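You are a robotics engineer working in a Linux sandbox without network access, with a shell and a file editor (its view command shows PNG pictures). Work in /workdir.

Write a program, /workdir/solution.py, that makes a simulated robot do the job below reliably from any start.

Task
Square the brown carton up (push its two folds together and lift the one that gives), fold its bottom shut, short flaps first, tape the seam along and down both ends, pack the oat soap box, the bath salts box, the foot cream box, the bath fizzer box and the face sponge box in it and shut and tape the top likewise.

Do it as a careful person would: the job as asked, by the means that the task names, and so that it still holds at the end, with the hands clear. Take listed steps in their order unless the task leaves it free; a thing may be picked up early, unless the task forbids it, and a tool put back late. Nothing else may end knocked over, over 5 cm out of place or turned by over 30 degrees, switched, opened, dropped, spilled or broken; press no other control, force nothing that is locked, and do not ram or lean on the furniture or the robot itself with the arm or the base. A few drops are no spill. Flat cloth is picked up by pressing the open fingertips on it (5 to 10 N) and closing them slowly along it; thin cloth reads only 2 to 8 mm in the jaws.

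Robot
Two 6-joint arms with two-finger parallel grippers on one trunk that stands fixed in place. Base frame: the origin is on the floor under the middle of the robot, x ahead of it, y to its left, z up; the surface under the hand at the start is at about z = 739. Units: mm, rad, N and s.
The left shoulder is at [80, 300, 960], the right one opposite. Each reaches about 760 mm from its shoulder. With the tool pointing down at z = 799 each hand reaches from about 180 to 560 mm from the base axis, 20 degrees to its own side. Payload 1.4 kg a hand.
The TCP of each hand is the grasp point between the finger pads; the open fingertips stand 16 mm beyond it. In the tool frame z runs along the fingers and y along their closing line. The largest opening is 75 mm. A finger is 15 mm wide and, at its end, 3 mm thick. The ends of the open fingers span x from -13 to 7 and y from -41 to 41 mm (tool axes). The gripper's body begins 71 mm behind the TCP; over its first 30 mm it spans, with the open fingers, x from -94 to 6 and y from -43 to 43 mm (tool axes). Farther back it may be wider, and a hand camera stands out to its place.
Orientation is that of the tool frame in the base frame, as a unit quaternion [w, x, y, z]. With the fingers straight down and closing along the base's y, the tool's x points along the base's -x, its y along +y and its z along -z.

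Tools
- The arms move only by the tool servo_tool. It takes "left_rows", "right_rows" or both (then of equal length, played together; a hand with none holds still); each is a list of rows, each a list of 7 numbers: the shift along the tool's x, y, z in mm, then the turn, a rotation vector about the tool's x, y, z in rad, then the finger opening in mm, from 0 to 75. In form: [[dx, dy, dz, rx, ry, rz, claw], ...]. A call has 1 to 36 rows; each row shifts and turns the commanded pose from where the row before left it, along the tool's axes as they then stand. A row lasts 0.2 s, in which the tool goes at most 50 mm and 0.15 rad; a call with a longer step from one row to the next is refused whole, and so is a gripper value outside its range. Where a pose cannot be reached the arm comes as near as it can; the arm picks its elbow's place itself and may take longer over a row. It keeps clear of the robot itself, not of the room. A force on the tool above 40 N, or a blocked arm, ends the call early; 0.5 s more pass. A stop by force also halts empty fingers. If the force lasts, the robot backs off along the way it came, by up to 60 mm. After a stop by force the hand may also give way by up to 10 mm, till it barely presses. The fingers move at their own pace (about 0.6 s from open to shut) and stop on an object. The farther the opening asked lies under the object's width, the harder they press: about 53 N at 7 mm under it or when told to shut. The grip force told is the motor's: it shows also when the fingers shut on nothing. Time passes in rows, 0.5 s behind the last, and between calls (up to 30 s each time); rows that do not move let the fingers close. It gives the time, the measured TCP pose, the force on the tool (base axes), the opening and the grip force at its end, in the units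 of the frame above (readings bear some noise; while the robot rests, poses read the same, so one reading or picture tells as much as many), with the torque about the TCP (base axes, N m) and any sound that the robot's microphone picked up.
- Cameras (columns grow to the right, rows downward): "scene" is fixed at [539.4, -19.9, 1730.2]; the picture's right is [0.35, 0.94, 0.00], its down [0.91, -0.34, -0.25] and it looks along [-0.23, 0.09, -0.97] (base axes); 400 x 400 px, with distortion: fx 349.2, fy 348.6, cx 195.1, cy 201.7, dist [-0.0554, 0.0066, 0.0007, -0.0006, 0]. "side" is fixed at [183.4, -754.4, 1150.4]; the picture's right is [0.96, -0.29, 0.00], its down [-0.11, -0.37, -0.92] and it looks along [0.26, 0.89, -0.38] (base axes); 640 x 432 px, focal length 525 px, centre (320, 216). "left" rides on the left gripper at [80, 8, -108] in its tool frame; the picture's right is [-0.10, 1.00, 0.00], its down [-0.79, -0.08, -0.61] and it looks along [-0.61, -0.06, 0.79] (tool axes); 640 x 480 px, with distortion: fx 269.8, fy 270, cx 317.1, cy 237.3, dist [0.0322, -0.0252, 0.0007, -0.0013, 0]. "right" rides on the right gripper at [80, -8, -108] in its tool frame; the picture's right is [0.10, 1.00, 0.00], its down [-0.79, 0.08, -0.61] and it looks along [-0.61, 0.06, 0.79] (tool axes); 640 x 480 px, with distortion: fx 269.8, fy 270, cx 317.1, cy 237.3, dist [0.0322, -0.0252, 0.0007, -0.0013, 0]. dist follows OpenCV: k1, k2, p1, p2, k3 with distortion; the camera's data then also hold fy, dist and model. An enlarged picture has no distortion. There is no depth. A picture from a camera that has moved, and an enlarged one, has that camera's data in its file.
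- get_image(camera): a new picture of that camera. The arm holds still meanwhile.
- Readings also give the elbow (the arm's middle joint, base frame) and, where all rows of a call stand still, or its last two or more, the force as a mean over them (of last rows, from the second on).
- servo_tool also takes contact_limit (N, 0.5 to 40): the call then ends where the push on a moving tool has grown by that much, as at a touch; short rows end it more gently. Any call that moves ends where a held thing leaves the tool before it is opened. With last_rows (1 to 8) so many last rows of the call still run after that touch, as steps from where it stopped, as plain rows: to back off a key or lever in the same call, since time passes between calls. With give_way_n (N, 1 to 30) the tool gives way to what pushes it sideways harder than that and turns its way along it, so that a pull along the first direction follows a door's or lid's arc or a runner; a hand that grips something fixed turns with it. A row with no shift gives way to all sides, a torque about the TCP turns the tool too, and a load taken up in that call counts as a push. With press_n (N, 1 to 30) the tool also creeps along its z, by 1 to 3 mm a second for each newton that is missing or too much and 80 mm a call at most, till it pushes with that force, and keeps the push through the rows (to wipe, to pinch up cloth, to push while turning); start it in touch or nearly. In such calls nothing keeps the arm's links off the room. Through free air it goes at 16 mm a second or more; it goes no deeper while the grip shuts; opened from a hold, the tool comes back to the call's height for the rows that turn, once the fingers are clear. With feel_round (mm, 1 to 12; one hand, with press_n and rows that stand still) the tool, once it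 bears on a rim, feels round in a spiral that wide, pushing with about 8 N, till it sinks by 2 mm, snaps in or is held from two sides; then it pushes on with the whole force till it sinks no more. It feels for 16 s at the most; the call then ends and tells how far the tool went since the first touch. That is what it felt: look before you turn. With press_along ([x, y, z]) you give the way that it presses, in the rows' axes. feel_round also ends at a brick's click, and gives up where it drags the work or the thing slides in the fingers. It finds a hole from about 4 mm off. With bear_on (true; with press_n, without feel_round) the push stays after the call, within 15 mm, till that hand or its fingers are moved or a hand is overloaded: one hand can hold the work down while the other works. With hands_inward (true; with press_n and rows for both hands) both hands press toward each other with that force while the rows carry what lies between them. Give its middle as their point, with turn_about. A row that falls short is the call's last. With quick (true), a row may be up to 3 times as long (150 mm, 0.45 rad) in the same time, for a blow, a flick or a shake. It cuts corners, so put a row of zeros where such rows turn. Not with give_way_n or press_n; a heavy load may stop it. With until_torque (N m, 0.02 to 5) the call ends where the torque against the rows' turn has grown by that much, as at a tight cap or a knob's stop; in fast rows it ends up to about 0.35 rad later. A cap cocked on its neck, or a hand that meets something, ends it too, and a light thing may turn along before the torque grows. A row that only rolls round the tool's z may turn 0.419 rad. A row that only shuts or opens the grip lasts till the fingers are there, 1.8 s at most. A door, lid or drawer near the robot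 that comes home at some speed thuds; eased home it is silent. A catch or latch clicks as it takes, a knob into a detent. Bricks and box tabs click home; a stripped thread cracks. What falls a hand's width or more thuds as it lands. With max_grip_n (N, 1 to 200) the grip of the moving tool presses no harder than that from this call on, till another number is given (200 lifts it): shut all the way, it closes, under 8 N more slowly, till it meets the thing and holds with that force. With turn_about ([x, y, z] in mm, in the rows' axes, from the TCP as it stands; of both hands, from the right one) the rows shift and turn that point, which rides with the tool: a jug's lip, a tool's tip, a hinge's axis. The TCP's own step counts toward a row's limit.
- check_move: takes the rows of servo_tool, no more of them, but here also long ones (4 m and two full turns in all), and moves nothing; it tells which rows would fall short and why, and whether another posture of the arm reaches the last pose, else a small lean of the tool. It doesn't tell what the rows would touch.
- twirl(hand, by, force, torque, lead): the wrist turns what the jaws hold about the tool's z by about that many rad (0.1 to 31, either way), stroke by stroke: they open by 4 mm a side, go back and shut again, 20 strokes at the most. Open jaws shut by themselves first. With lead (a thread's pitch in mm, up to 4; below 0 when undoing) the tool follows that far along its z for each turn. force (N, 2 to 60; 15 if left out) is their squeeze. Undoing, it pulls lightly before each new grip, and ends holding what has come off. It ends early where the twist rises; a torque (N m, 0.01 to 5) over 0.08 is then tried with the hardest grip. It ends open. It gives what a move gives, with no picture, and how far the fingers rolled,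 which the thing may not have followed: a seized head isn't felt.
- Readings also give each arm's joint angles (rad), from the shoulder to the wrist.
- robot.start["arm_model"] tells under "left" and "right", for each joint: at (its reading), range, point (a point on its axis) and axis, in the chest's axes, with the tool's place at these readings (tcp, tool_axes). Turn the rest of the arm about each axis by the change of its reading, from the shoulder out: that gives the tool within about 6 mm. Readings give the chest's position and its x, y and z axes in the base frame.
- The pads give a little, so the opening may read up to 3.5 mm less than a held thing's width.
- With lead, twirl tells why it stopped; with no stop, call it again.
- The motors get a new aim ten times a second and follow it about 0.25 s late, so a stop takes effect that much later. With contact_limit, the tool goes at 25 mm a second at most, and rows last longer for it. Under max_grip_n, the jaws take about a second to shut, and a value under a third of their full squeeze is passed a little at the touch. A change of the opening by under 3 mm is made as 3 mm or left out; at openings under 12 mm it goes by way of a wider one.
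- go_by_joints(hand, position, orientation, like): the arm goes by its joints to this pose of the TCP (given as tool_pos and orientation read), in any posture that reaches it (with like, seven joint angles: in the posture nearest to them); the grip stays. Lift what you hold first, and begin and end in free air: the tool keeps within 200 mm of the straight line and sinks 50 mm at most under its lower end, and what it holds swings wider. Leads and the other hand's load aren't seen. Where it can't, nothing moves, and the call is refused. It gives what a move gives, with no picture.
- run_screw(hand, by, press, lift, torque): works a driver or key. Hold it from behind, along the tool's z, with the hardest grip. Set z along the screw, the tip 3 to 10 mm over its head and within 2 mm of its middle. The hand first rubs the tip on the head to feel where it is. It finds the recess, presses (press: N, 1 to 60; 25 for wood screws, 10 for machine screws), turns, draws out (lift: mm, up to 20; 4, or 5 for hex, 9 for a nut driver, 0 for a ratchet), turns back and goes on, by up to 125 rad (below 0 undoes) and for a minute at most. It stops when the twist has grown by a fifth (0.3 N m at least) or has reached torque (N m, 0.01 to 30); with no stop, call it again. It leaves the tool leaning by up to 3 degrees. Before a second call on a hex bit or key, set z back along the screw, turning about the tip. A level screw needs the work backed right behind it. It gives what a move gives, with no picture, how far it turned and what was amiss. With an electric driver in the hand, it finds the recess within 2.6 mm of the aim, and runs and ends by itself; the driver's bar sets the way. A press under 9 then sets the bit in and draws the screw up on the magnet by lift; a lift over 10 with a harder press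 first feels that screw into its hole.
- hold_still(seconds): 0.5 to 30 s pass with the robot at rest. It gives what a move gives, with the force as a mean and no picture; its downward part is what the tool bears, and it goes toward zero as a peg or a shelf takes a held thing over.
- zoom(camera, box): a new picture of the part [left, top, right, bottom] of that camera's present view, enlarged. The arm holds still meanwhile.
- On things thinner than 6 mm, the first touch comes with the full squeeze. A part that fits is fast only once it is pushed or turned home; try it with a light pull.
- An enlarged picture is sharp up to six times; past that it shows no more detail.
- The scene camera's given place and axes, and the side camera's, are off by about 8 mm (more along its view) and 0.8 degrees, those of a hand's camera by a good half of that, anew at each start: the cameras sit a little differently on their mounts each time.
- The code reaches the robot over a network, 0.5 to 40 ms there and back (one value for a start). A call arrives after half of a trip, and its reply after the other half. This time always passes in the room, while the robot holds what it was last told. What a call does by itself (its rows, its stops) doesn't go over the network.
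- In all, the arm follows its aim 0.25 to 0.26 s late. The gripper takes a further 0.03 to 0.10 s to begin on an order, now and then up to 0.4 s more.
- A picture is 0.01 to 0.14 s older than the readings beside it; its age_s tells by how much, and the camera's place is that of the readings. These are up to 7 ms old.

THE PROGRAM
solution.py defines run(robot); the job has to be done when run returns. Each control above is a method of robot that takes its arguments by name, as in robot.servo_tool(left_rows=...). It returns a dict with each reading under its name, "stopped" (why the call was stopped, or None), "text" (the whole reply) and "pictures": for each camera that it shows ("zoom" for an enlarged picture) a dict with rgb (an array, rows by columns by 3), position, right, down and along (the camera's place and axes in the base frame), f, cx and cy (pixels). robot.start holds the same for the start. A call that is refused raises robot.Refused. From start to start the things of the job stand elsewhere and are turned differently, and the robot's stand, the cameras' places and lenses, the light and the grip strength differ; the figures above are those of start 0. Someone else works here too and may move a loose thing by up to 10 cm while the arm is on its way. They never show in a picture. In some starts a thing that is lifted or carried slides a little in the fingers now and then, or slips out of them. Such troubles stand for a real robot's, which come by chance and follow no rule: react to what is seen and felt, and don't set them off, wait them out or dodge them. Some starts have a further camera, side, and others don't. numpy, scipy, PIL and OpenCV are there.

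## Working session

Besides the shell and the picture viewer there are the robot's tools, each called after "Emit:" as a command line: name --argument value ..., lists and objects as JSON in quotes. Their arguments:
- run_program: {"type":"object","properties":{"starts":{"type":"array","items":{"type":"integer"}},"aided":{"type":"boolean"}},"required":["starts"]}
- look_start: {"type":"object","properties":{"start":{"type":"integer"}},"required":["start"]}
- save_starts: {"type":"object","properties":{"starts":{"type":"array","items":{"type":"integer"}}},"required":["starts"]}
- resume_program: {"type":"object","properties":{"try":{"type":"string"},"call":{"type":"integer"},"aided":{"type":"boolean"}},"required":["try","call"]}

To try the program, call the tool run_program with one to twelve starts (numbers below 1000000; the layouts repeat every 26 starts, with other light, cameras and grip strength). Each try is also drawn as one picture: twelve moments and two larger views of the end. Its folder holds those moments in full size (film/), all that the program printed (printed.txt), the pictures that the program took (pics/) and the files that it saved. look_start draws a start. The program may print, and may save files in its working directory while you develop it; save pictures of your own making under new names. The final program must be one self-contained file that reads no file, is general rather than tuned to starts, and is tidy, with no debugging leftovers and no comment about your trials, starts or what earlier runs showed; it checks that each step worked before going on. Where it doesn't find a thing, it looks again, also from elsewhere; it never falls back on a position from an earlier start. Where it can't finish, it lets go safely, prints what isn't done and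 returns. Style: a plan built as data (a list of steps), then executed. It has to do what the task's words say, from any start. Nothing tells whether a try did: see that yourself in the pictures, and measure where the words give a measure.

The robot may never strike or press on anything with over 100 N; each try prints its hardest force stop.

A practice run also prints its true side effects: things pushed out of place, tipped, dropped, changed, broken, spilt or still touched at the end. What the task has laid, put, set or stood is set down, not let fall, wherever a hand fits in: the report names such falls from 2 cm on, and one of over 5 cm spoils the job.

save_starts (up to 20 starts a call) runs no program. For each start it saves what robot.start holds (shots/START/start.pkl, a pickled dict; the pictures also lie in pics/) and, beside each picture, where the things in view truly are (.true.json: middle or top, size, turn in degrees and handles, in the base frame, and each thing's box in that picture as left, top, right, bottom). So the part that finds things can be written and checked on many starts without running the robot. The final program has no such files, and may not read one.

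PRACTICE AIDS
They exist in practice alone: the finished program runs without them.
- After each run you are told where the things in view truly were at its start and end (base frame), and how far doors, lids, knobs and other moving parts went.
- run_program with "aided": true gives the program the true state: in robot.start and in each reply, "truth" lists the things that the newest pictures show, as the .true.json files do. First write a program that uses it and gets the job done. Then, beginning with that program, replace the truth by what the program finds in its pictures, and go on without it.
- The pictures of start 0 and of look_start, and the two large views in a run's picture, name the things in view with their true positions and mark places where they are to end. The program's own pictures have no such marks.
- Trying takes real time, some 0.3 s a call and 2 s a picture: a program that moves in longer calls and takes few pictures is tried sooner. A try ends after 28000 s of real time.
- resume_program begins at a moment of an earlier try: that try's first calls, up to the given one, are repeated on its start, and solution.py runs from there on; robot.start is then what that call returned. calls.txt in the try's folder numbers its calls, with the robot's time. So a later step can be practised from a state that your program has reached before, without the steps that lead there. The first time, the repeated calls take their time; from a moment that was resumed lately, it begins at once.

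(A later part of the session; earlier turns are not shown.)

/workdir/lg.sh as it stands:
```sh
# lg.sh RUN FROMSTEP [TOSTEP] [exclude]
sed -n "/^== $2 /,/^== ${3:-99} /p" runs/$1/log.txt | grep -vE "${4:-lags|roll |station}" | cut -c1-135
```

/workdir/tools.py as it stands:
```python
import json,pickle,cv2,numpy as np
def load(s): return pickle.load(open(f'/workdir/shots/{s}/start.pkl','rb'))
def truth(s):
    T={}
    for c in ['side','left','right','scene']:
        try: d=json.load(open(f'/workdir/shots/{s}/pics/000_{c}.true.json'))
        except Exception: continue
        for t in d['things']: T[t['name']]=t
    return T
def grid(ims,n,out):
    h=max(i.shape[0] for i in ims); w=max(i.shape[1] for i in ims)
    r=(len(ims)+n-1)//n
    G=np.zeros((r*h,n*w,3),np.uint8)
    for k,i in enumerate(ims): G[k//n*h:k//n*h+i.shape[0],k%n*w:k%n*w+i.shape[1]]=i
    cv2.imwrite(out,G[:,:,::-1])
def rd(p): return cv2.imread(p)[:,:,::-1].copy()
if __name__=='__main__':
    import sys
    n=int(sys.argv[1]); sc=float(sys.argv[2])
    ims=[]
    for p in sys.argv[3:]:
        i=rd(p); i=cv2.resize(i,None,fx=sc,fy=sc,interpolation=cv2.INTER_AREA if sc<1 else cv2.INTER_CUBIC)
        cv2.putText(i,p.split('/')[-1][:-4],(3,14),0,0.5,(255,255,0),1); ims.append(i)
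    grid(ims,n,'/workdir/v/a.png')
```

Emit:
run_program --starts '[43,45,17,19,23,4]' --aided true

```text
start 43: the program ran to its end; ended at 535 s after 178 calls; force stops 0; side effects: none; picture: runs/101_start43/film.png
truly, at the start (base frame, mm): brown carton middle [501.0, 172.0, 739.0], turned -56.0 degrees; oat soap box middle [421.0, 455.0, 760.0], turned -150.0 degrees; brown carton inside top [464.0, 147.0, 816.0], turned -56.0 degrees; bath salts box middle [466.0, 377.0, 763.0], turned -145.0 degrees; foot cream box middle [360.0, 365.0, 760.0], turned 124.0 degrees; bath fizzer box middle [268.0, 362.0, 764.0], turned 118.0 degrees; face sponge box middle [316.0, 286.0, 759.0], turned 127.0 degrees; brown carton front bottom flap middle [428.0, 122.0, 739.0], turned to 0.0 degrees (shut 90.0, open 0.0); brown carton left bottom flap middle [411.0, 153.0, 745.0], turned to 0.0 degrees (shut 90.0, open 0.0); gift tray middle [372.0, 372.0, 744.0], turned 122.0 degrees; brown carton back bottom flap middle [513.0, -2.0, 748.0], turned to 0.0 degrees (shut 90.0, open 0.0); brown carton right bottom flap middle [536.0, -28.0, 742.0], turned to -0.0 degrees (shut 90.0, open 0.0); brown carton left wall middle [481.0, 201.0, 745.0], turned to 2.0 degrees (shut 90.0, open 0.0); brown carton back wall middle [586.0, 49.0, 748.0], turned to 178.0 degrees (shut 90.0, open 0.0); brown carton right wall middle [606.0, 19.0, 742.0], turned to 2.0 degrees (shut 90.0, open 0.0); brown carton left top flap middle [551.0, 249.0, 745.0], turned to 0.0 degrees (shut 90.0, open 0.0)
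truly, at the end (base frame, mm): brown carton middle [392.0, 144.0, 758.0], turned -35.0 degrees; oat soap box middle [421.0, 455.0, 760.0], turned -150.0 degrees; brown carton inside top [377.0, 100.0, 834.0], turned -35.0 degrees; bath salts box middle [466.0, 377.0, 763.0], turned -145.0 degrees; foot cream box middle [360.0, 365.0, 760.0], turned 124.0 degrees; bath fizzer box middle [268.0, 362.0, 764.0], turned 118.0 degrees; face sponge box middle [311.0, 290.0, 759.0], turned 128.0 degrees; brown carton left top flap middle [408.0, 237.0, 809.0], turned to 0.1 degrees (shut 90.0, open 0.0); brown carton left wall middle [360.0, 167.0, 809.0], turned to 32.3 degrees (shut 90.0, open 0.0); brown carton left bottom flap middle [311.0, 97.0, 809.0], turned to 0.1 degrees (shut 90.0, open 0.0); brown carton front top flap middle [443.0, 217.0, 759.0], turned to 1.1 degrees (shut 90.0, open 0.0); brown carton back top flap middle [557.0, 137.0, 819.0], turned to 0.1 degrees (shut 90.0, open 0.0); brown carton back wall middle [506.0, 64.0, 819.0], turned to 147.7 degrees (shut 90.0, open 0.0); brown carton front bottom flap middle [341.0, 72.0, 759.0], turned to 1.2 degrees (shut 90.0, open 0.0); gift tray middle [372.0, 372.0, 744.0], turned 122.0 degrees; brown carton back bottom flap middle [455.0, -8.0, 818.0], turned to 0.6 degrees (shut 90.0, open 0.0)
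truly, parts that move: brown carton front bottom flap turns from 90 (shut) to 0 (open) degrees: 0 at the start, 0 to 1.5 on the way, 1.2 at the end; brown carton left bottom flap turns from 90 (shut) to 0 (open) degrees: 0 at the start, 0 to 0.1 on the way, 0.1 at the end; brown carton back bottom flap turns from 90 (shut) to 0 (open) degrees: 0 at the start, 0 to 0.6 on the way, 0.6 at the end; brown carton right bottom flap turns from 90 (shut) to 0 (open) degrees: -0 at the start, -0 to -0 on the way, 0 at the end; brown carton left wall turns from 90 (shut) to 0 (open) degrees: 2 at the start, 2 to 95.7 on the way, 32.3 at the end; brown carton back wall turns from 90 (shut) to 0 (open) degrees: 178 at the start, 84.4 to 178 on the way, 147.7 at the end; brown carton right wall turns from 90 (shut) to 0 (open) degrees: 2 at the start, 2 to 95.6 on the way, 32.3 at the end; brown carton left top flap turns from 90 (shut) to 0 (open) degrees: 0 at the start, 0 to 0.1 on the way, 0.1 at the end
[2] the carton has not come square between the hands
[2] the arms have no room for squaring
[2] the carton is not to be seen
[2] STOPPED
last step 2

start 45: the program ran to its end; ended at 316 s after 126 calls; force stops 2, the hardest at 46 N; side effects: parcel right is still touched; parcel back is still touched; parcel tray l is still touched; picture: runs/101_start45/film.png
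truly, at the start (base frame, mm): brown carton middle [419.0, 148.0, 735.0], turned -47.0 degrees; oat soap box middle [163.0, 467.0, 757.0], turned -53.0 degrees; brown carton inside top [387.0, 118.0, 812.0], turned -47.0 degrees; bath salts box middle [235.0, 521.0, 760.0], turned -48.0 degrees; foot cream box middle [260.0, 417.0, 757.0], turned -139.0 degrees; bath fizzer box middle [274.0, 326.0, 761.0], turned -145.0 degrees; face sponge box middle [343.0, 384.0, 756.0], turned -136.0 degrees; brown carton left bottom flap middle [333.0, 116.0, 742.0], turned to 0.0 degrees (shut 90.0, open 0.0); brown carton front bottom flap middle [354.0, 88.0, 735.0], turned to 0.0 degrees (shut 90.0, open 0.0); gift tray middle [251.0, 428.0, 740.0], turned -141.0 degrees; brown carton left wall middle [395.0, 174.0, 742.0], turned to 2.0 degrees (shut 90.0, open 0.0); brown carton back bottom flap middle [457.0, -22.0, 745.0], turned to 0.0 degrees (shut 90.0, open 0.0); brown carton left top flap middle [458.0, 232.0, 742.0], turned to 0.0 degrees (shut 90.0, open 0.0); brown carton right bottom flap middle [483.0, -45.0, 738.0], turned to -0.0 degrees (shut 90.0, open 0.0); brown carton front top flap middle [484.0, 209.0, 735.0], turned to 0.0 degrees (shut 90.0, open 0.0); brown carton back wall middle [522.0, 39.0, 745.0], turned to 178.0 degrees (shut 90.0, open 0.0)
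truly, at the end (base frame, mm): brown carton middle [403.0, 226.0, 738.0], turned -51.0 degrees; oat soap box middle [164.0, 466.0, 757.0], turned -53.0 degrees; brown carton inside top [368.0, 199.0, 814.0], turned -51.0 degrees; bath salts box middle [235.0, 521.0, 760.0], turned -48.0 degrees; foot cream box middle [261.0, 417.0, 757.0], turned -139.0 degrees; bath fizzer box middle [275.0, 326.0, 761.0], turned -145.0 degrees; face sponge box middle [337.0, 395.0, 756.0], turned -143.0 degrees; brown carton right wall middle [509.0, 96.0, 790.0], turned to 40.5 degrees (shut 90.0, open 0.0); brown carton back wall middle [474.0, 139.0, 841.0], turned to 139.5 degrees (shut 90.0, open 0.0); brown carton right bottom flap middle [443.0, 43.0, 790.0], turned to 1.2 degrees (shut 90.0, open 0.0); brown carton left wall middle [369.0, 269.0, 789.0], turned to 40.5 degrees (shut 90.0, open 0.0); brown carton back bottom flap middle [405.0, 83.0, 841.0], turned to -0.2 degrees (shut 90.0, open 0.0); brown carton left top flap middle [435.0, 323.0, 788.0], turned to 0.6 degrees (shut 90.0, open 0.0); brown carton left bottom flap middle [303.0, 216.0, 789.0], turned to 0.0 degrees (shut 90.0, open 0.0); brown carton right top flap middle [575.0, 150.0, 790.0], turned to -0.0 degrees (shut 90.0, open 0.0); gift tray middle [252.0, 428.0, 740.0], turned -141.0 degrees
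truly, parts that move: brown carton left bottom flap turns from 90 (shut) to 0 (open) degrees: 0 at the start, 0 to 0 on the way, 0 at the end; brown carton front bottom flap turns from 90 (shut) to 0 (open) degrees: 0 at the start, 0 to 0.4 on the way, 0.4 at the end; brown carton left wall turns from 90 (shut) to 0 (open) degrees: 2 at the start, 2 to 97.2 on the way, 40.5 at the end; brown carton back bottom flap turns from 90 (shut) to 0 (open) degrees: 0 at the start, -0.3 to 0.8 on the way, -0.2 at the end; brown carton left top flap turns from 90 (shut) to 0 (open) degrees: 0 at the start, 0 to 0.6 on the way, 0.6 at the end; brown carton right bottom flap turns from 90 (shut) to 0 (open) degrees: -0 at the start, -3.6 to 4.3 on the way, 1.2 at the end; brown carton front top flap turns from 90 (shut) to 0 (open) degrees: 0 at the start, 0 to 1.3 on the way, 0.9 at the end; brown carton back wall turns from 90 (shut) to 0 (open) degrees: 178 at the start, 82.8 to 178 on the way, 139.5 at the end
[2] the carton has not come square between the hands
[2] stopped in row 15 (left hand): the force on the tool passed its limit 
[2] stopped in row 16 (left hand): the force on the tool passed its limit 
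[2] STOPPED
last step 2

start 17: the program ran to its end; ended at 295 s after 142 calls; force stops 1, the hardest at 40 N; side effects: none; picture: runs/101_start17/film.png
truly, at the start (base frame, mm): brown carton middle [501.0, 172.0, 735.0], turned -55.0 degrees; oat soap box middle [420.0, 455.0, 756.0], turned -150.0 degrees; brown carton inside top [464.0, 147.0, 812.0], turned -55.0 degrees; bath salts box middle [466.0, 377.0, 759.0], turned -145.0 degrees; foot cream box middle [360.0, 365.0, 756.0], turned 124.0 degrees; bath fizzer box middle [267.0, 362.0, 760.0], turned 118.0 degrees; face sponge box middle [316.0, 286.0, 755.0], turned 127.0 degrees; gift tray middle [372.0, 372.0, 740.0], turned 122.0 degrees; brown carton left bottom flap middle [411.0, 153.0, 741.0], turned to 0.0 degrees (shut 90.0, open 0.0); brown carton front bottom flap middle [428.0, 122.0, 735.0], turned to 0.0 degrees (shut 90.0, open 0.0); brown carton back bottom flap middle [513.0, -2.0, 744.0], turned to 0.0 degrees (shut 90.0, open 0.0); brown carton right bottom flap middle [536.0, -28.0, 737.0], turned to -0.0 degrees (shut 90.0, open 0.0); brown carton left wall middle [481.0, 201.0, 741.0], turned to 2.0 degrees (shut 90.0, open 0.0); brown carton back wall middle [586.0, 49.0, 744.0], turned to 178.0 degrees (shut 90.0, open 0.0); brown carton right wall middle [606.0, 20.0, 737.0], turned to 2.0 degrees (shut 90.0, open 0.0); brown carton left top flap middle [551.0, 249.0, 741.0], turned to 0.0 degrees (shut 90.0, open 0.0)
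truly, at the end (base frame, mm): brown carton middle [449.0, 163.0, 735.0], turned -60.0 degrees; oat soap box middle [422.0, 451.0, 756.0], turned -150.0 degrees; brown carton inside top [410.0, 141.0, 812.0], turned -60.0 degrees; bath salts box middle [468.0, 374.0, 759.0], turned -145.0 degrees; foot cream box middle [354.0, 368.0, 756.0], turned 125.0 degrees; bath fizzer box middle [270.0, 357.0, 760.0], turned 118.0 degrees; face sponge box middle [319.0, 282.0, 755.0], turned 127.0 degrees; brown carton right wall middle [537.0, 12.0, 774.0], turned to 31.4 degrees (shut 90.0, open 0.0); brown carton left wall middle [425.0, 204.0, 778.0], turned to 31.4 degrees (shut 90.0, open 0.0); gift tray middle [374.0, 367.0, 740.0], turned 122.0 degrees; brown carton back wall middle [513.0, 53.0, 817.0], turned to 148.6 degrees (shut 90.0, open 0.0); brown carton right top flap middle [610.0, 55.0, 774.0], turned to -0.1 degrees (shut 90.0, open 0.0); brown carton left top flap middle [499.0, 247.0, 777.0], turned to 1.0 degrees (shut 90.0, open 0.0); brown carton right bottom flap middle [463.0, -30.0, 775.0], turned to 1.1 degrees (shut 90.0, open 0.0); brown carton back top flap middle [590.0, 98.0, 817.0], turned to 0.1 degrees (shut 90.0, open 0.0); brown carton left bottom flap middle [352.0, 161.0, 777.0], turned to 0.2 degrees (shut 90.0, open 0.0)
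truly, parts that move: brown carton left bottom flap turns from 90 (shut) to 0 (open) degrees: 0 at the start, 0 to 0.2 on the way, 0.2 at the end; brown carton front bottom flap turns from 90 (shut) to 0 (open) degrees: 0 at the start, 0 to 0.4 on the way, 0.3 at the end; brown carton back bottom flap turns from 90 (shut) to 0 (open) degrees: 0 at the start, 0 to 0.1 on the way, 0.1 at the end; brown carton right bottom flap turns from 90 (shut) to 0 (open) degrees: -0 at the start, -0 to 1.7 on the way, 1.1 at the end; brown carton left wall turns from 90 (shut) to 0 (open) degrees: 2 at the start, 2 to 95.3 on the way, 31.4 at the end; brown carton back wall turns from 90 (shut) to 0 (open) degrees: 178 at the start, 84.7 to 178 on the way, 148.6 at the end; brown carton right wall turns from 90 (shut) to 0 (open) degrees: 2 at the start, 2 to 95.3 on the way, 31.4 at the end; brown carton left top flap turns from 90 (shut) to 0 (open) degrees: 0 at the start, 0 to 1.5 on the way, 1 at the end
[2] the carton has not come square between the hands
[2] the carton has not come square between the hands
[2] stopped in row 4 (left hand): the force on the tool passed its limit a
[2] STOPPED
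last step 2

start 19: the program ran to its end; ended at 282 s after 128 calls; force stops 0; side effects: parcel right is still touched; parcel back is still touched; parcel right bottom is still touched; parcel tray l is still touched; parcel sponge is still touched; parcel sponge does not stay where it was left; picture: runs/101_start19/film.png
truly, at the start (base frame, mm): brown carton middle [419.0, 148.0, 742.0], turned -47.0 degrees; oat soap box middle [163.0, 467.0, 763.0], turned -53.0 degrees; brown carton inside top [387.0, 118.0, 818.0], turned -47.0 degrees; bath salts box middle [235.0, 521.0, 766.0], turned -48.0 degrees; foot cream box middle [260.0, 417.0, 763.0], turned -139.0 degrees; bath fizzer box middle [274.0, 326.0, 767.0], turned -145.0 degrees; face sponge box middle [343.0, 384.0, 762.0], turned -136.0 degrees; brown carton left bottom flap middle [333.0, 116.0, 748.0], turned to 0.0 degrees (shut 90.0, open 0.0); brown carton front bottom flap middle [354.0, 88.0, 742.0], turned to 0.0 degrees (shut 90.0, open 0.0); gift tray middle [251.0, 428.0, 746.0], turned -141.0 degrees; brown carton back bottom flap middle [457.0, -22.0, 751.0], turned to 0.0 degrees (shut 90.0, open 0.0); brown carton left wall middle [395.0, 174.0, 748.0], turned to 2.0 degrees (shut 90.0, open 0.0); brown carton right bottom flap middle [483.0, -45.0, 744.0], turned to -0.0 degrees (shut 90.0, open 0.0); brown carton back wall middle [522.0, 39.0, 751.0], turned to 178.0 degrees (shut 90.0, open 0.0); brown carton left top flap middle [458.0, 232.0, 748.0], turned to 0.0 degrees (shut 90.0, open 0.0); brown carton front top flap middle [484.0, 209.0, 742.0], turned to 0.0 degrees (shut 90.0, open 0.0)
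truly, at the end (base frame, mm): brown carton middle [416.0, 236.0, 747.0], turned -52.0 degrees; oat soap box middle [163.0, 467.0, 763.0], turned -53.0 degrees; brown carton inside top [378.0, 212.0, 824.0], turned -52.0 degrees; bath salts box middle [235.0, 521.0, 766.0], turned -48.0 degrees; foot cream box middle [260.0, 417.0, 763.0], turned -139.0 degrees; bath fizzer box middle [274.0, 326.0, 767.0], turned -145.0 degrees; face sponge box middle [337.0, 391.0, 764.0], turned -139.0 degrees; brown carton right wall middle [514.0, 109.0, 810.0], turned to 45.4 degrees (shut 90.0, open 0.0); brown carton back wall middle [477.0, 158.0, 863.0], turned to 134.6 degrees (shut 90.0, open 0.0); brown carton right bottom flap middle [445.0, 59.0, 813.0], turned to 6.2 degrees (shut 90.0, open 0.0); brown carton left wall middle [378.0, 285.0, 801.0], turned to 45.4 degrees (shut 90.0, open 0.0); brown carton back bottom flap middle [406.0, 103.0, 865.0], turned to -2.5 degrees (shut 90.0, open 0.0); brown carton left bottom flap middle [311.0, 233.0, 801.0], turned to 0.1 degrees (shut 90.0, open 0.0); brown carton left top flap middle [445.0, 337.0, 801.0], turned to -0.6 degrees (shut 90.0, open 0.0); brown carton right top flap middle [581.0, 160.0, 809.0], turned to -0.1 degrees (shut 90.0, open 0.0); gift tray middle [252.0, 428.0, 746.0], turned -141.0 degrees
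truly, parts that move: brown carton left bottom flap turns from 90 (shut) to 0 (open) degrees: 0 at the start, 0 to 0.1 on the way, 0.1 at the end; brown carton front bottom flap turns from 90 (shut) to 0 (open) degrees: 0 at the start, 0 to 0.7 on the way, 0.6 at the end; brown carton back bottom flap turns from 90 (shut) to 0 (open) degrees: 0 at the start, -2.5 to 1.6 on the way, -2.5 at the end; brown carton left wall turns from 90 (shut) to 0 (open) degrees: 2 at the start, 2 to 95.2 on the way, 45.4 at the end; brown carton right bottom flap turns from 90 (shut) to 0 (open) degrees: -0 at the start, -0.1 to 6.2 on the way, 6.2 at the end; brown carton back wall turns from 90 (shut) to 0 (open) degrees: 178 at the start, 84.8 to 178 on the way, 134.6 at the end; brown carton left top flap turns from 90 (shut) to 0 (open) degrees: 0 at the start, -0.6 to 0 on the way, -0.6 at the end; brown carton front top flap turns from 90 (shut) to 0 (open) degrees: 0 at the start, 0 to 1.2 on the way, 1.1 at the end
[2] the carton has not come square between the hands
[2] the carton has not come square between the hands
[2] the carton has not come square between the hands
[2] STOPPED
last step 2

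start 23: the program ran to its end; ended at 235 s after 93 calls; force stops 0; side effects: none; picture: runs/101_start23/film.png
truly, at the start (base frame, mm): brown carton middle [461.0, 232.0, 732.0], turned -47.0 degrees; oat soap box middle [254.0, 366.0, 753.0], turned 23.0 degrees; brown carton inside top [429.0, 202.0, 809.0], turned -47.0 degrees; bath salts box middle [217.0, 448.0, 756.0], turned 28.0 degrees; foot cream box middle [324.0, 449.0, 753.0], turned -63.0 degrees; bath fizzer box middle [416.0, 441.0, 757.0], turned -69.0 degrees; face sponge box middle [376.0, 522.0, 752.0], turned -60.0 degrees; gift tray middle [311.0, 443.0, 737.0], turned -65.0 degrees; brown carton front bottom flap middle [397.0, 172.0, 732.0], turned to 0.0 degrees (shut 90.0, open 0.0); brown carton left bottom flap middle [375.0, 200.0, 738.0], turned to 0.0 degrees (shut 90.0, open 0.0); brown carton left wall middle [437.0, 258.0, 738.0], turned to 2.0 degrees (shut 90.0, open 0.0); brown carton back bottom flap middle [499.0, 62.0, 741.0], turned to 0.0 degrees (shut 90.0, open 0.0); brown carton left top flap middle [499.0, 316.0, 738.0], turned to 0.0 degrees (shut 90.0, open 0.0); brown carton right bottom flap middle [526.0, 40.0, 735.0], turned to -0.0 degrees (shut 90.0, open 0.0); brown carton front top flap middle [526.0, 293.0, 732.0], turned to 0.0 degrees (shut 90.0, open 0.0); brown carton back wall middle [564.0, 123.0, 741.0], turned to 178.0 degrees (shut 90.0, open 0.0)
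truly, at the end (base frame, mm): brown carton middle [499.0, 285.0, 732.0], turned -66.0 degrees; oat soap box middle [254.0, 366.0, 753.0], turned 23.0 degrees; brown carton inside top [458.0, 267.0, 809.0], turned -66.0 degrees; bath salts box middle [217.0, 448.0, 756.0], turned 28.0 degrees; foot cream box middle [324.0, 449.0, 753.0], turned -63.0 degrees; bath fizzer box middle [415.0, 446.0, 757.0], turned -65.0 degrees; face sponge box middle [376.0, 522.0, 752.0], turned -60.0 degrees; brown carton back bottom flap middle [415.0, 255.0, 885.0], turned to 0.4 degrees (shut 90.0, open 0.0); brown carton right bottom flap middle [465.0, 152.0, 809.0], turned to 1.5 degrees (shut 90.0, open 0.0); brown carton back wall middle [496.0, 291.0, 886.0], turned to 87.6 degrees (shut 90.0, open 0.0); brown carton left bottom flap middle [374.0, 355.0, 809.0], turned to 0.4 degrees (shut 90.0, open 0.0); brown carton left wall middle [451.0, 390.0, 809.0], turned to 92.4 degrees (shut 90.0, open 0.0); brown carton front bottom flap middle [418.0, 249.0, 732.0], turned to 0.4 degrees (shut 90.0, open 0.0); brown carton right wall middle [543.0, 186.0, 809.0], turned to 92.4 degrees (shut 90.0, open 0.0); brown carton back top flap middle [577.0, 328.0, 885.0], turned to 0.1 degrees (shut 90.0, open 0.0); gift tray middle [311.0, 443.0, 737.0], turned -65.0 degrees
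truly, parts that move: brown carton front bottom flap turns from 90 (shut) to 0 (open) degrees: 0 at the start, 0 to 2 on the way, 0.4 at the end; brown carton left bottom flap turns from 90 (shut) to 0 (open) degrees: 0 at the start, 0 to 0.4 on the way, 0.4 at the end; brown carton left wall turns from 90 (shut) to 0 (open) degrees: 2 at the start, 2 to 100.7 on the way, 92.4 at the end; brown carton back bottom flap turns from 90 (shut) to 0 (open) degrees: 0 at the start, 0 to 0.4 on the way, 0.4 at the end; brown carton left top flap turns from 90 (shut) to 0 (open) degrees: 0 at the start, 0 to 0 on the way, 0 at the end; brown carton right bottom flap turns from 90 (shut) to 0 (open) degrees: -0 at the start, -0 to 1.9 on the way, 1.5 at the end; brown carton front top flap turns from 90 (shut) to 0 (open) degrees: 0 at the start, 0 to 1.3 on the way, 1.1 at the end; brown carton back wall turns from 90 (shut) to 0 (open) degrees: 178 at the start, 45 to 178 on the way, 87.6 at the end
last step 2

start 4: the program ran to its end; ended at 214 s after 94 calls; force stops 0; side effects: none; picture: runs/101_start4/film.png
truly, at the start (base frame, mm): brown carton middle [420.0, -104.0, 738.0], turned -93.0 degrees; oat soap box middle [530.0, 124.0, 759.0], turned 3.0 degrees; brown carton inside top [375.0, -101.0, 815.0], turned -93.0 degrees; bath salts box middle [524.0, 213.0, 762.0], turned 8.0 degrees; foot cream box middle [625.0, 177.0, 759.0], turned -83.0 degrees; bath fizzer box middle [709.0, 139.0, 763.0], turned -89.0 degrees; face sponge box middle [699.0, 228.0, 758.0], turned -80.0 degrees; brown carton left bottom flap middle [337.0, -64.0, 745.0], turned to 0.0 degrees (shut 90.0, open 0.0); brown carton front bottom flap middle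 [331.0, -99.0, 738.0], turned to 0.0 degrees (shut 90.0, open 0.0); brown carton left wall middle [422.0, -69.0, 745.0], turned to 2.0 degrees (shut 90.0, open 0.0); brown carton back bottom flap middle [322.0, -248.0, 747.0], turned to 0.0 degrees (shut 90.0, open 0.0); brown carton back wall middle [411.0, -254.0, 747.0], turned to 178.0 degrees (shut 90.0, open 0.0); brown carton right bottom flap middle [324.0, -283.0, 741.0], turned to -0.0 degrees (shut 90.0, open 0.0); brown carton left top flap middle [507.0, -74.0, 745.0], turned to 0.0 degrees (shut 90.0, open 0.0); brown carton front top flap middle [508.0, -109.0, 738.0], turned to 0.0 degrees (shut 90.0, open 0.0); brown carton right wall middle [409.0, -289.0, 741.0], turned to 2.0 degrees (shut 90.0, open 0.0)
truly, at the end (base frame, mm): brown carton middle [480.0, -74.0, 738.0], turned -104.0 degrees; oat soap box middle [530.0, 124.0, 759.0], turned 3.0 degrees; brown carton inside top [437.0, -64.0, 815.0], turned -104.0 degrees; bath salts box middle [524.0, 213.0, 762.0], turned 8.0 degrees; foot cream box middle [625.0, 177.0, 759.0], turned -83.0 degrees; bath fizzer box middle [709.0, 139.0, 763.0], turned -89.0 degrees; face sponge box middle [699.0, 228.0, 758.0], turned -80.0 degrees; brown carton back bottom flap middle [395.0, -47.0, 892.0], turned to 0.0 degrees (shut 90.0, open 0.0); brown carton left bottom flap middle [425.0, 58.0, 815.0], turned to 0.0 degrees (shut 90.0, open 0.0); brown carton back wall middle [482.0, -68.0, 892.0], turned to 87.6 degrees (shut 90.0, open 0.0); brown carton left wall middle [507.0, 38.0, 815.0], turned to 92.4 degrees (shut 90.0, open 0.0); brown carton right bottom flap middle [372.0, -160.0, 815.0], turned to -0.0 degrees (shut 90.0, open 0.0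); brown carton right wall middle [455.0, -180.0, 815.0], turned to 92.4 degrees (shut 90.0, open 0.0); brown carton front bottom flap middle [394.0, -53.0, 738.0], turned to 0.4 degrees (shut 90.0, open 0.0); brown carton back top flap middle [568.0, -89.0, 892.0], turned to 0.0 degrees (shut 90.0, open 0.0); brown carton left top flap middle [590.0, 17.0, 815.0], turned to 0.0 degrees (shut 90.0, open 0.0)
truly, parts that move: brown carton left bottom flap turns from 90 (shut) to 0 (open) degrees: 0 at the start, 0 to 0 on the way, 0 at the end; brown carton front bottom flap turns from 90 (shut) to 0 (open) degrees: 0 at the start, 0 to 0.4 on the way, 0.4 at the end; brown carton left wall turns from 90 (shut) to 0 (open) degrees: 2 at the start, 2 to 135 on the way, 92.4 at the end; brown carton back bottom flap turns from 90 (shut) to 0 (open) degrees: 0 at the start, 0 to 0 on the way, 0 at the end; brown carton back wall turns from 90 (shut) to 0 (open) degrees: 178 at the start, 45 to 178 on the way, 87.6 at the end; brown carton right bottom flap turns from 90 (shut) to 0 (open) degrees: -0 at the start, -0 to -0 on the way, -0 at the end; brown carton left top flap turns from 90 (shut) to 0 (open) degrees: 0 at the start, 0 to 0 on the way, 0 at the end; brown carton front top flap turns from 90 (shut) to 0 (open) degrees: 0 at the start, 0 to 1.3 on the way, 1.2 at the end
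last step 2
```

```bash
cd /workdir; for s in 43 45 17 19 23 4; do echo "# $s"; grep -B1 "^== 2" runs/101_start$s/log.txt | head -1 | cut -c1-120; sh lg.sh 101_start$s 2 | grep -E "squaring|square L|span|over" | head -5 | cut -c1-125; done
```

```text
# 43
   saw carton 468,76 az118 sk53.2 f0,1,-1,0 q61,24,37,36,37,30 | err -1,0,1 a-0.6 sk53.4 f0,0,0,0
  squaring 0.15 ((20 36 0) (20 42 0.6)) 
#95 square L e[ 3 -2  1] F[-2  2  1] w0 R e[ 33 -17  13] F[ 5 -6  4] w67 c[466 109 827] az123 w-2 th59.6 
  span  274 
#97 span L e[ 3 -2  1] F[-1  4  2] w0 R e[ -2 -30 -32] F[ 4 -8 11] w66 c[464  98 808] az120 w-2 th59.6 
  squaring -0.40 None 
# 45
   saw carton 472,108 az123 sk51.7 f0,1,-2,0 q63,43,39,40,38,31 | err -1,1,0 a-0.0 sk52.9 f0,0,-1,0
  squaring 0.23 ((-20 30 0.2) (-20 42 0.6)) 
#82 square L e[ 2 -2  4] F[-2  4  2] w0 R e[ 35 -16  14] F[ 7 -7  4] w67 c[471 143 822] az129 w-1 th56.7 rb-1
  span  277 
#85 span L e[ 2 -2  3] F[-4  3  4] w0 R e[  4 -32 -36] F[ 6 -7 10] w66 c[472 131 800] az126 w0 th56.8 rb4
  squaring -0.19 ((20 36 0) (20 30 0.6)) 
# 17
   saw carton 480,76 az113 sk53.6 f0,1,-1,0 q61,29,35,40,33,31 | err 0,3,2 a0.1 sk53.8 f0,0,0,0
  squaring 0.22 ((0 36 0) (0 42 0.6)) 
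#95 square L e[ 3 -1  2] F[1 4 2] w0 R e[ 31 -18  11] F[ 4 -9  5] w68 c[480 111 821] az119 w-1 th61.6 
  span  272 
#97 span L e[ 3 -1  1] F[-1  3  1] w0 R e[ -2 -26 -29] F[ 2 -9 12] w66 c[479 102 804] az117 w0 th61.9 
  squaring -0.14 ((0 36 0) (0 42 0.4)) 
# 19
   saw carton 466,103 az119 sk51.8 f-2,-1,-1,0 q59,28,33,37,30,24 | err 0,-1,0 a-0.2 sk53.1 f0,0,0,0
  squaring 0.21 ((0 30 0.2) (0 42 0.6)) 
#77 square L e[ 4 -2  4] F[-2  3  4] w0 R e[ 37 -14  29] F[ 0 -4  4] w63 c[466 141 837] az125 w-1 th56.7 kb1
  span  271 
#80 span L e[4 1 3] F[-4  5  6] w0 R e[ -8 -28 -46] F[ 5 -7 11] w66 c[464 129 810] az120 w0 th62.2 kb1
  squaring 0.14 ((0 30 0) (0 42 0.6)) 
# 23
   saw carton 517,177 az109 sk51.3 f-1,-2,-1,-1 q61,41,31,45,36,24 | err 1,2,-1 a-0.9 sk52.0 f0,0,0,0
  squaring 0.21 ((-20 30 0.2) (-20 42 0.6)) 
#77 square L e[-2 -9  3] F[-1  2  3] w0 R e[-5  5  3] F[ 0 -2  2] w65 c[498 237 810] az113 w0 th98.2 
  span  225 
#79 span L e[-2 -9  3] F[-1  2  1] w0 R e[-2 -5 -8] F[ 2 -1 14] w66 c[497 237 810] az113 w0 th98.6 
#84 over L e[ 2 -2 -1] F[0 1 0] w0 R e[-4 -6 -6] F[ 1 -3 10] w65 c[476 330 787] az114 w0 th135.0 rb2 ft1
# 4
   saw carton 434,-173 az73 sk54.1 f-1,0,0,-2 q67,33,31,34,29,29 | err -1,2,2 a-0.3 sk54.7 f0,0,0,0
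  squaring 0.27 ((0 36 0.4) (0 42 0.2)) 
#78 square L e[-11 -10   3] F[0 1 3] w0 R e[-2  3 -2] F[-1 -3  1] w66 c[ 455 -117  816] az76 w0 th98.3 
  span  218 
#80 span L e[-11 -10   2] F[1 3 0] w0 R e[-4  3 -7] F[ 2 -3 13] w67 c[ 456 -111  815] az75 w0 th103.3 
#85 over L e[ 0 -1  1] F[0 0 0] w0 R e[-6 -2 -5] F[-1 -4 11] w66 c[492 -24 793] az76 w0 th135.0 ft1
```

```bash
cd /workdir; ls runs/101_start17/pics | grep png | sed -n '30,50p' | paste -s; ls runs/101_start19/pics | grep png | sed -n '30,46p' | paste -s;  ls runs/101_start45/pics | grep png | sed -n '30,48p' | paste -s
```

```text
091_left.png	092_right.png	099_scene.png	109_zoom.png	110_left.png	111_right.png	118_scene.png	120_scene.png	121_zoom.png	122_scene.png	123_zoom.png	124_left.png	125_right.png	133_zoom.png	134_left.png	135_right.png	141_scene.png	143_scene.png	144_zoom.png	145_scene.png	146_zoom.png
088_zoom.png	089_left.png	090_right.png	098_scene.png	101_scene.png	102_zoom.png	103_scene.png	104_zoom.png	105_left.png	106_right.png	114_zoom.png	115_left.png	116_right.png	123_scene.png	126_scene.png	127_zoom.png	128_scene.png
075_left.png	076_right.png	084_scene.png	094_zoom.png	095_left.png	096_right.png	104_scene.png	107_scene.png	108_zoom.png	109_scene.png	110_zoom.png	111_left.png	112_right.png	119_zoom.png	120_left.png	121_right.png	127_zoom.png	128_scene.png	129_zoom.png
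```

```bash
cd /workdir; P=runs/101_start17/pics; Q=runs/101_start45/pics; python3 tools.py 2 1 $P/123_zoom.png $P/125_right.png $Q/110_zoom.png $Q/112_right.png
```

```text
(no output)
```

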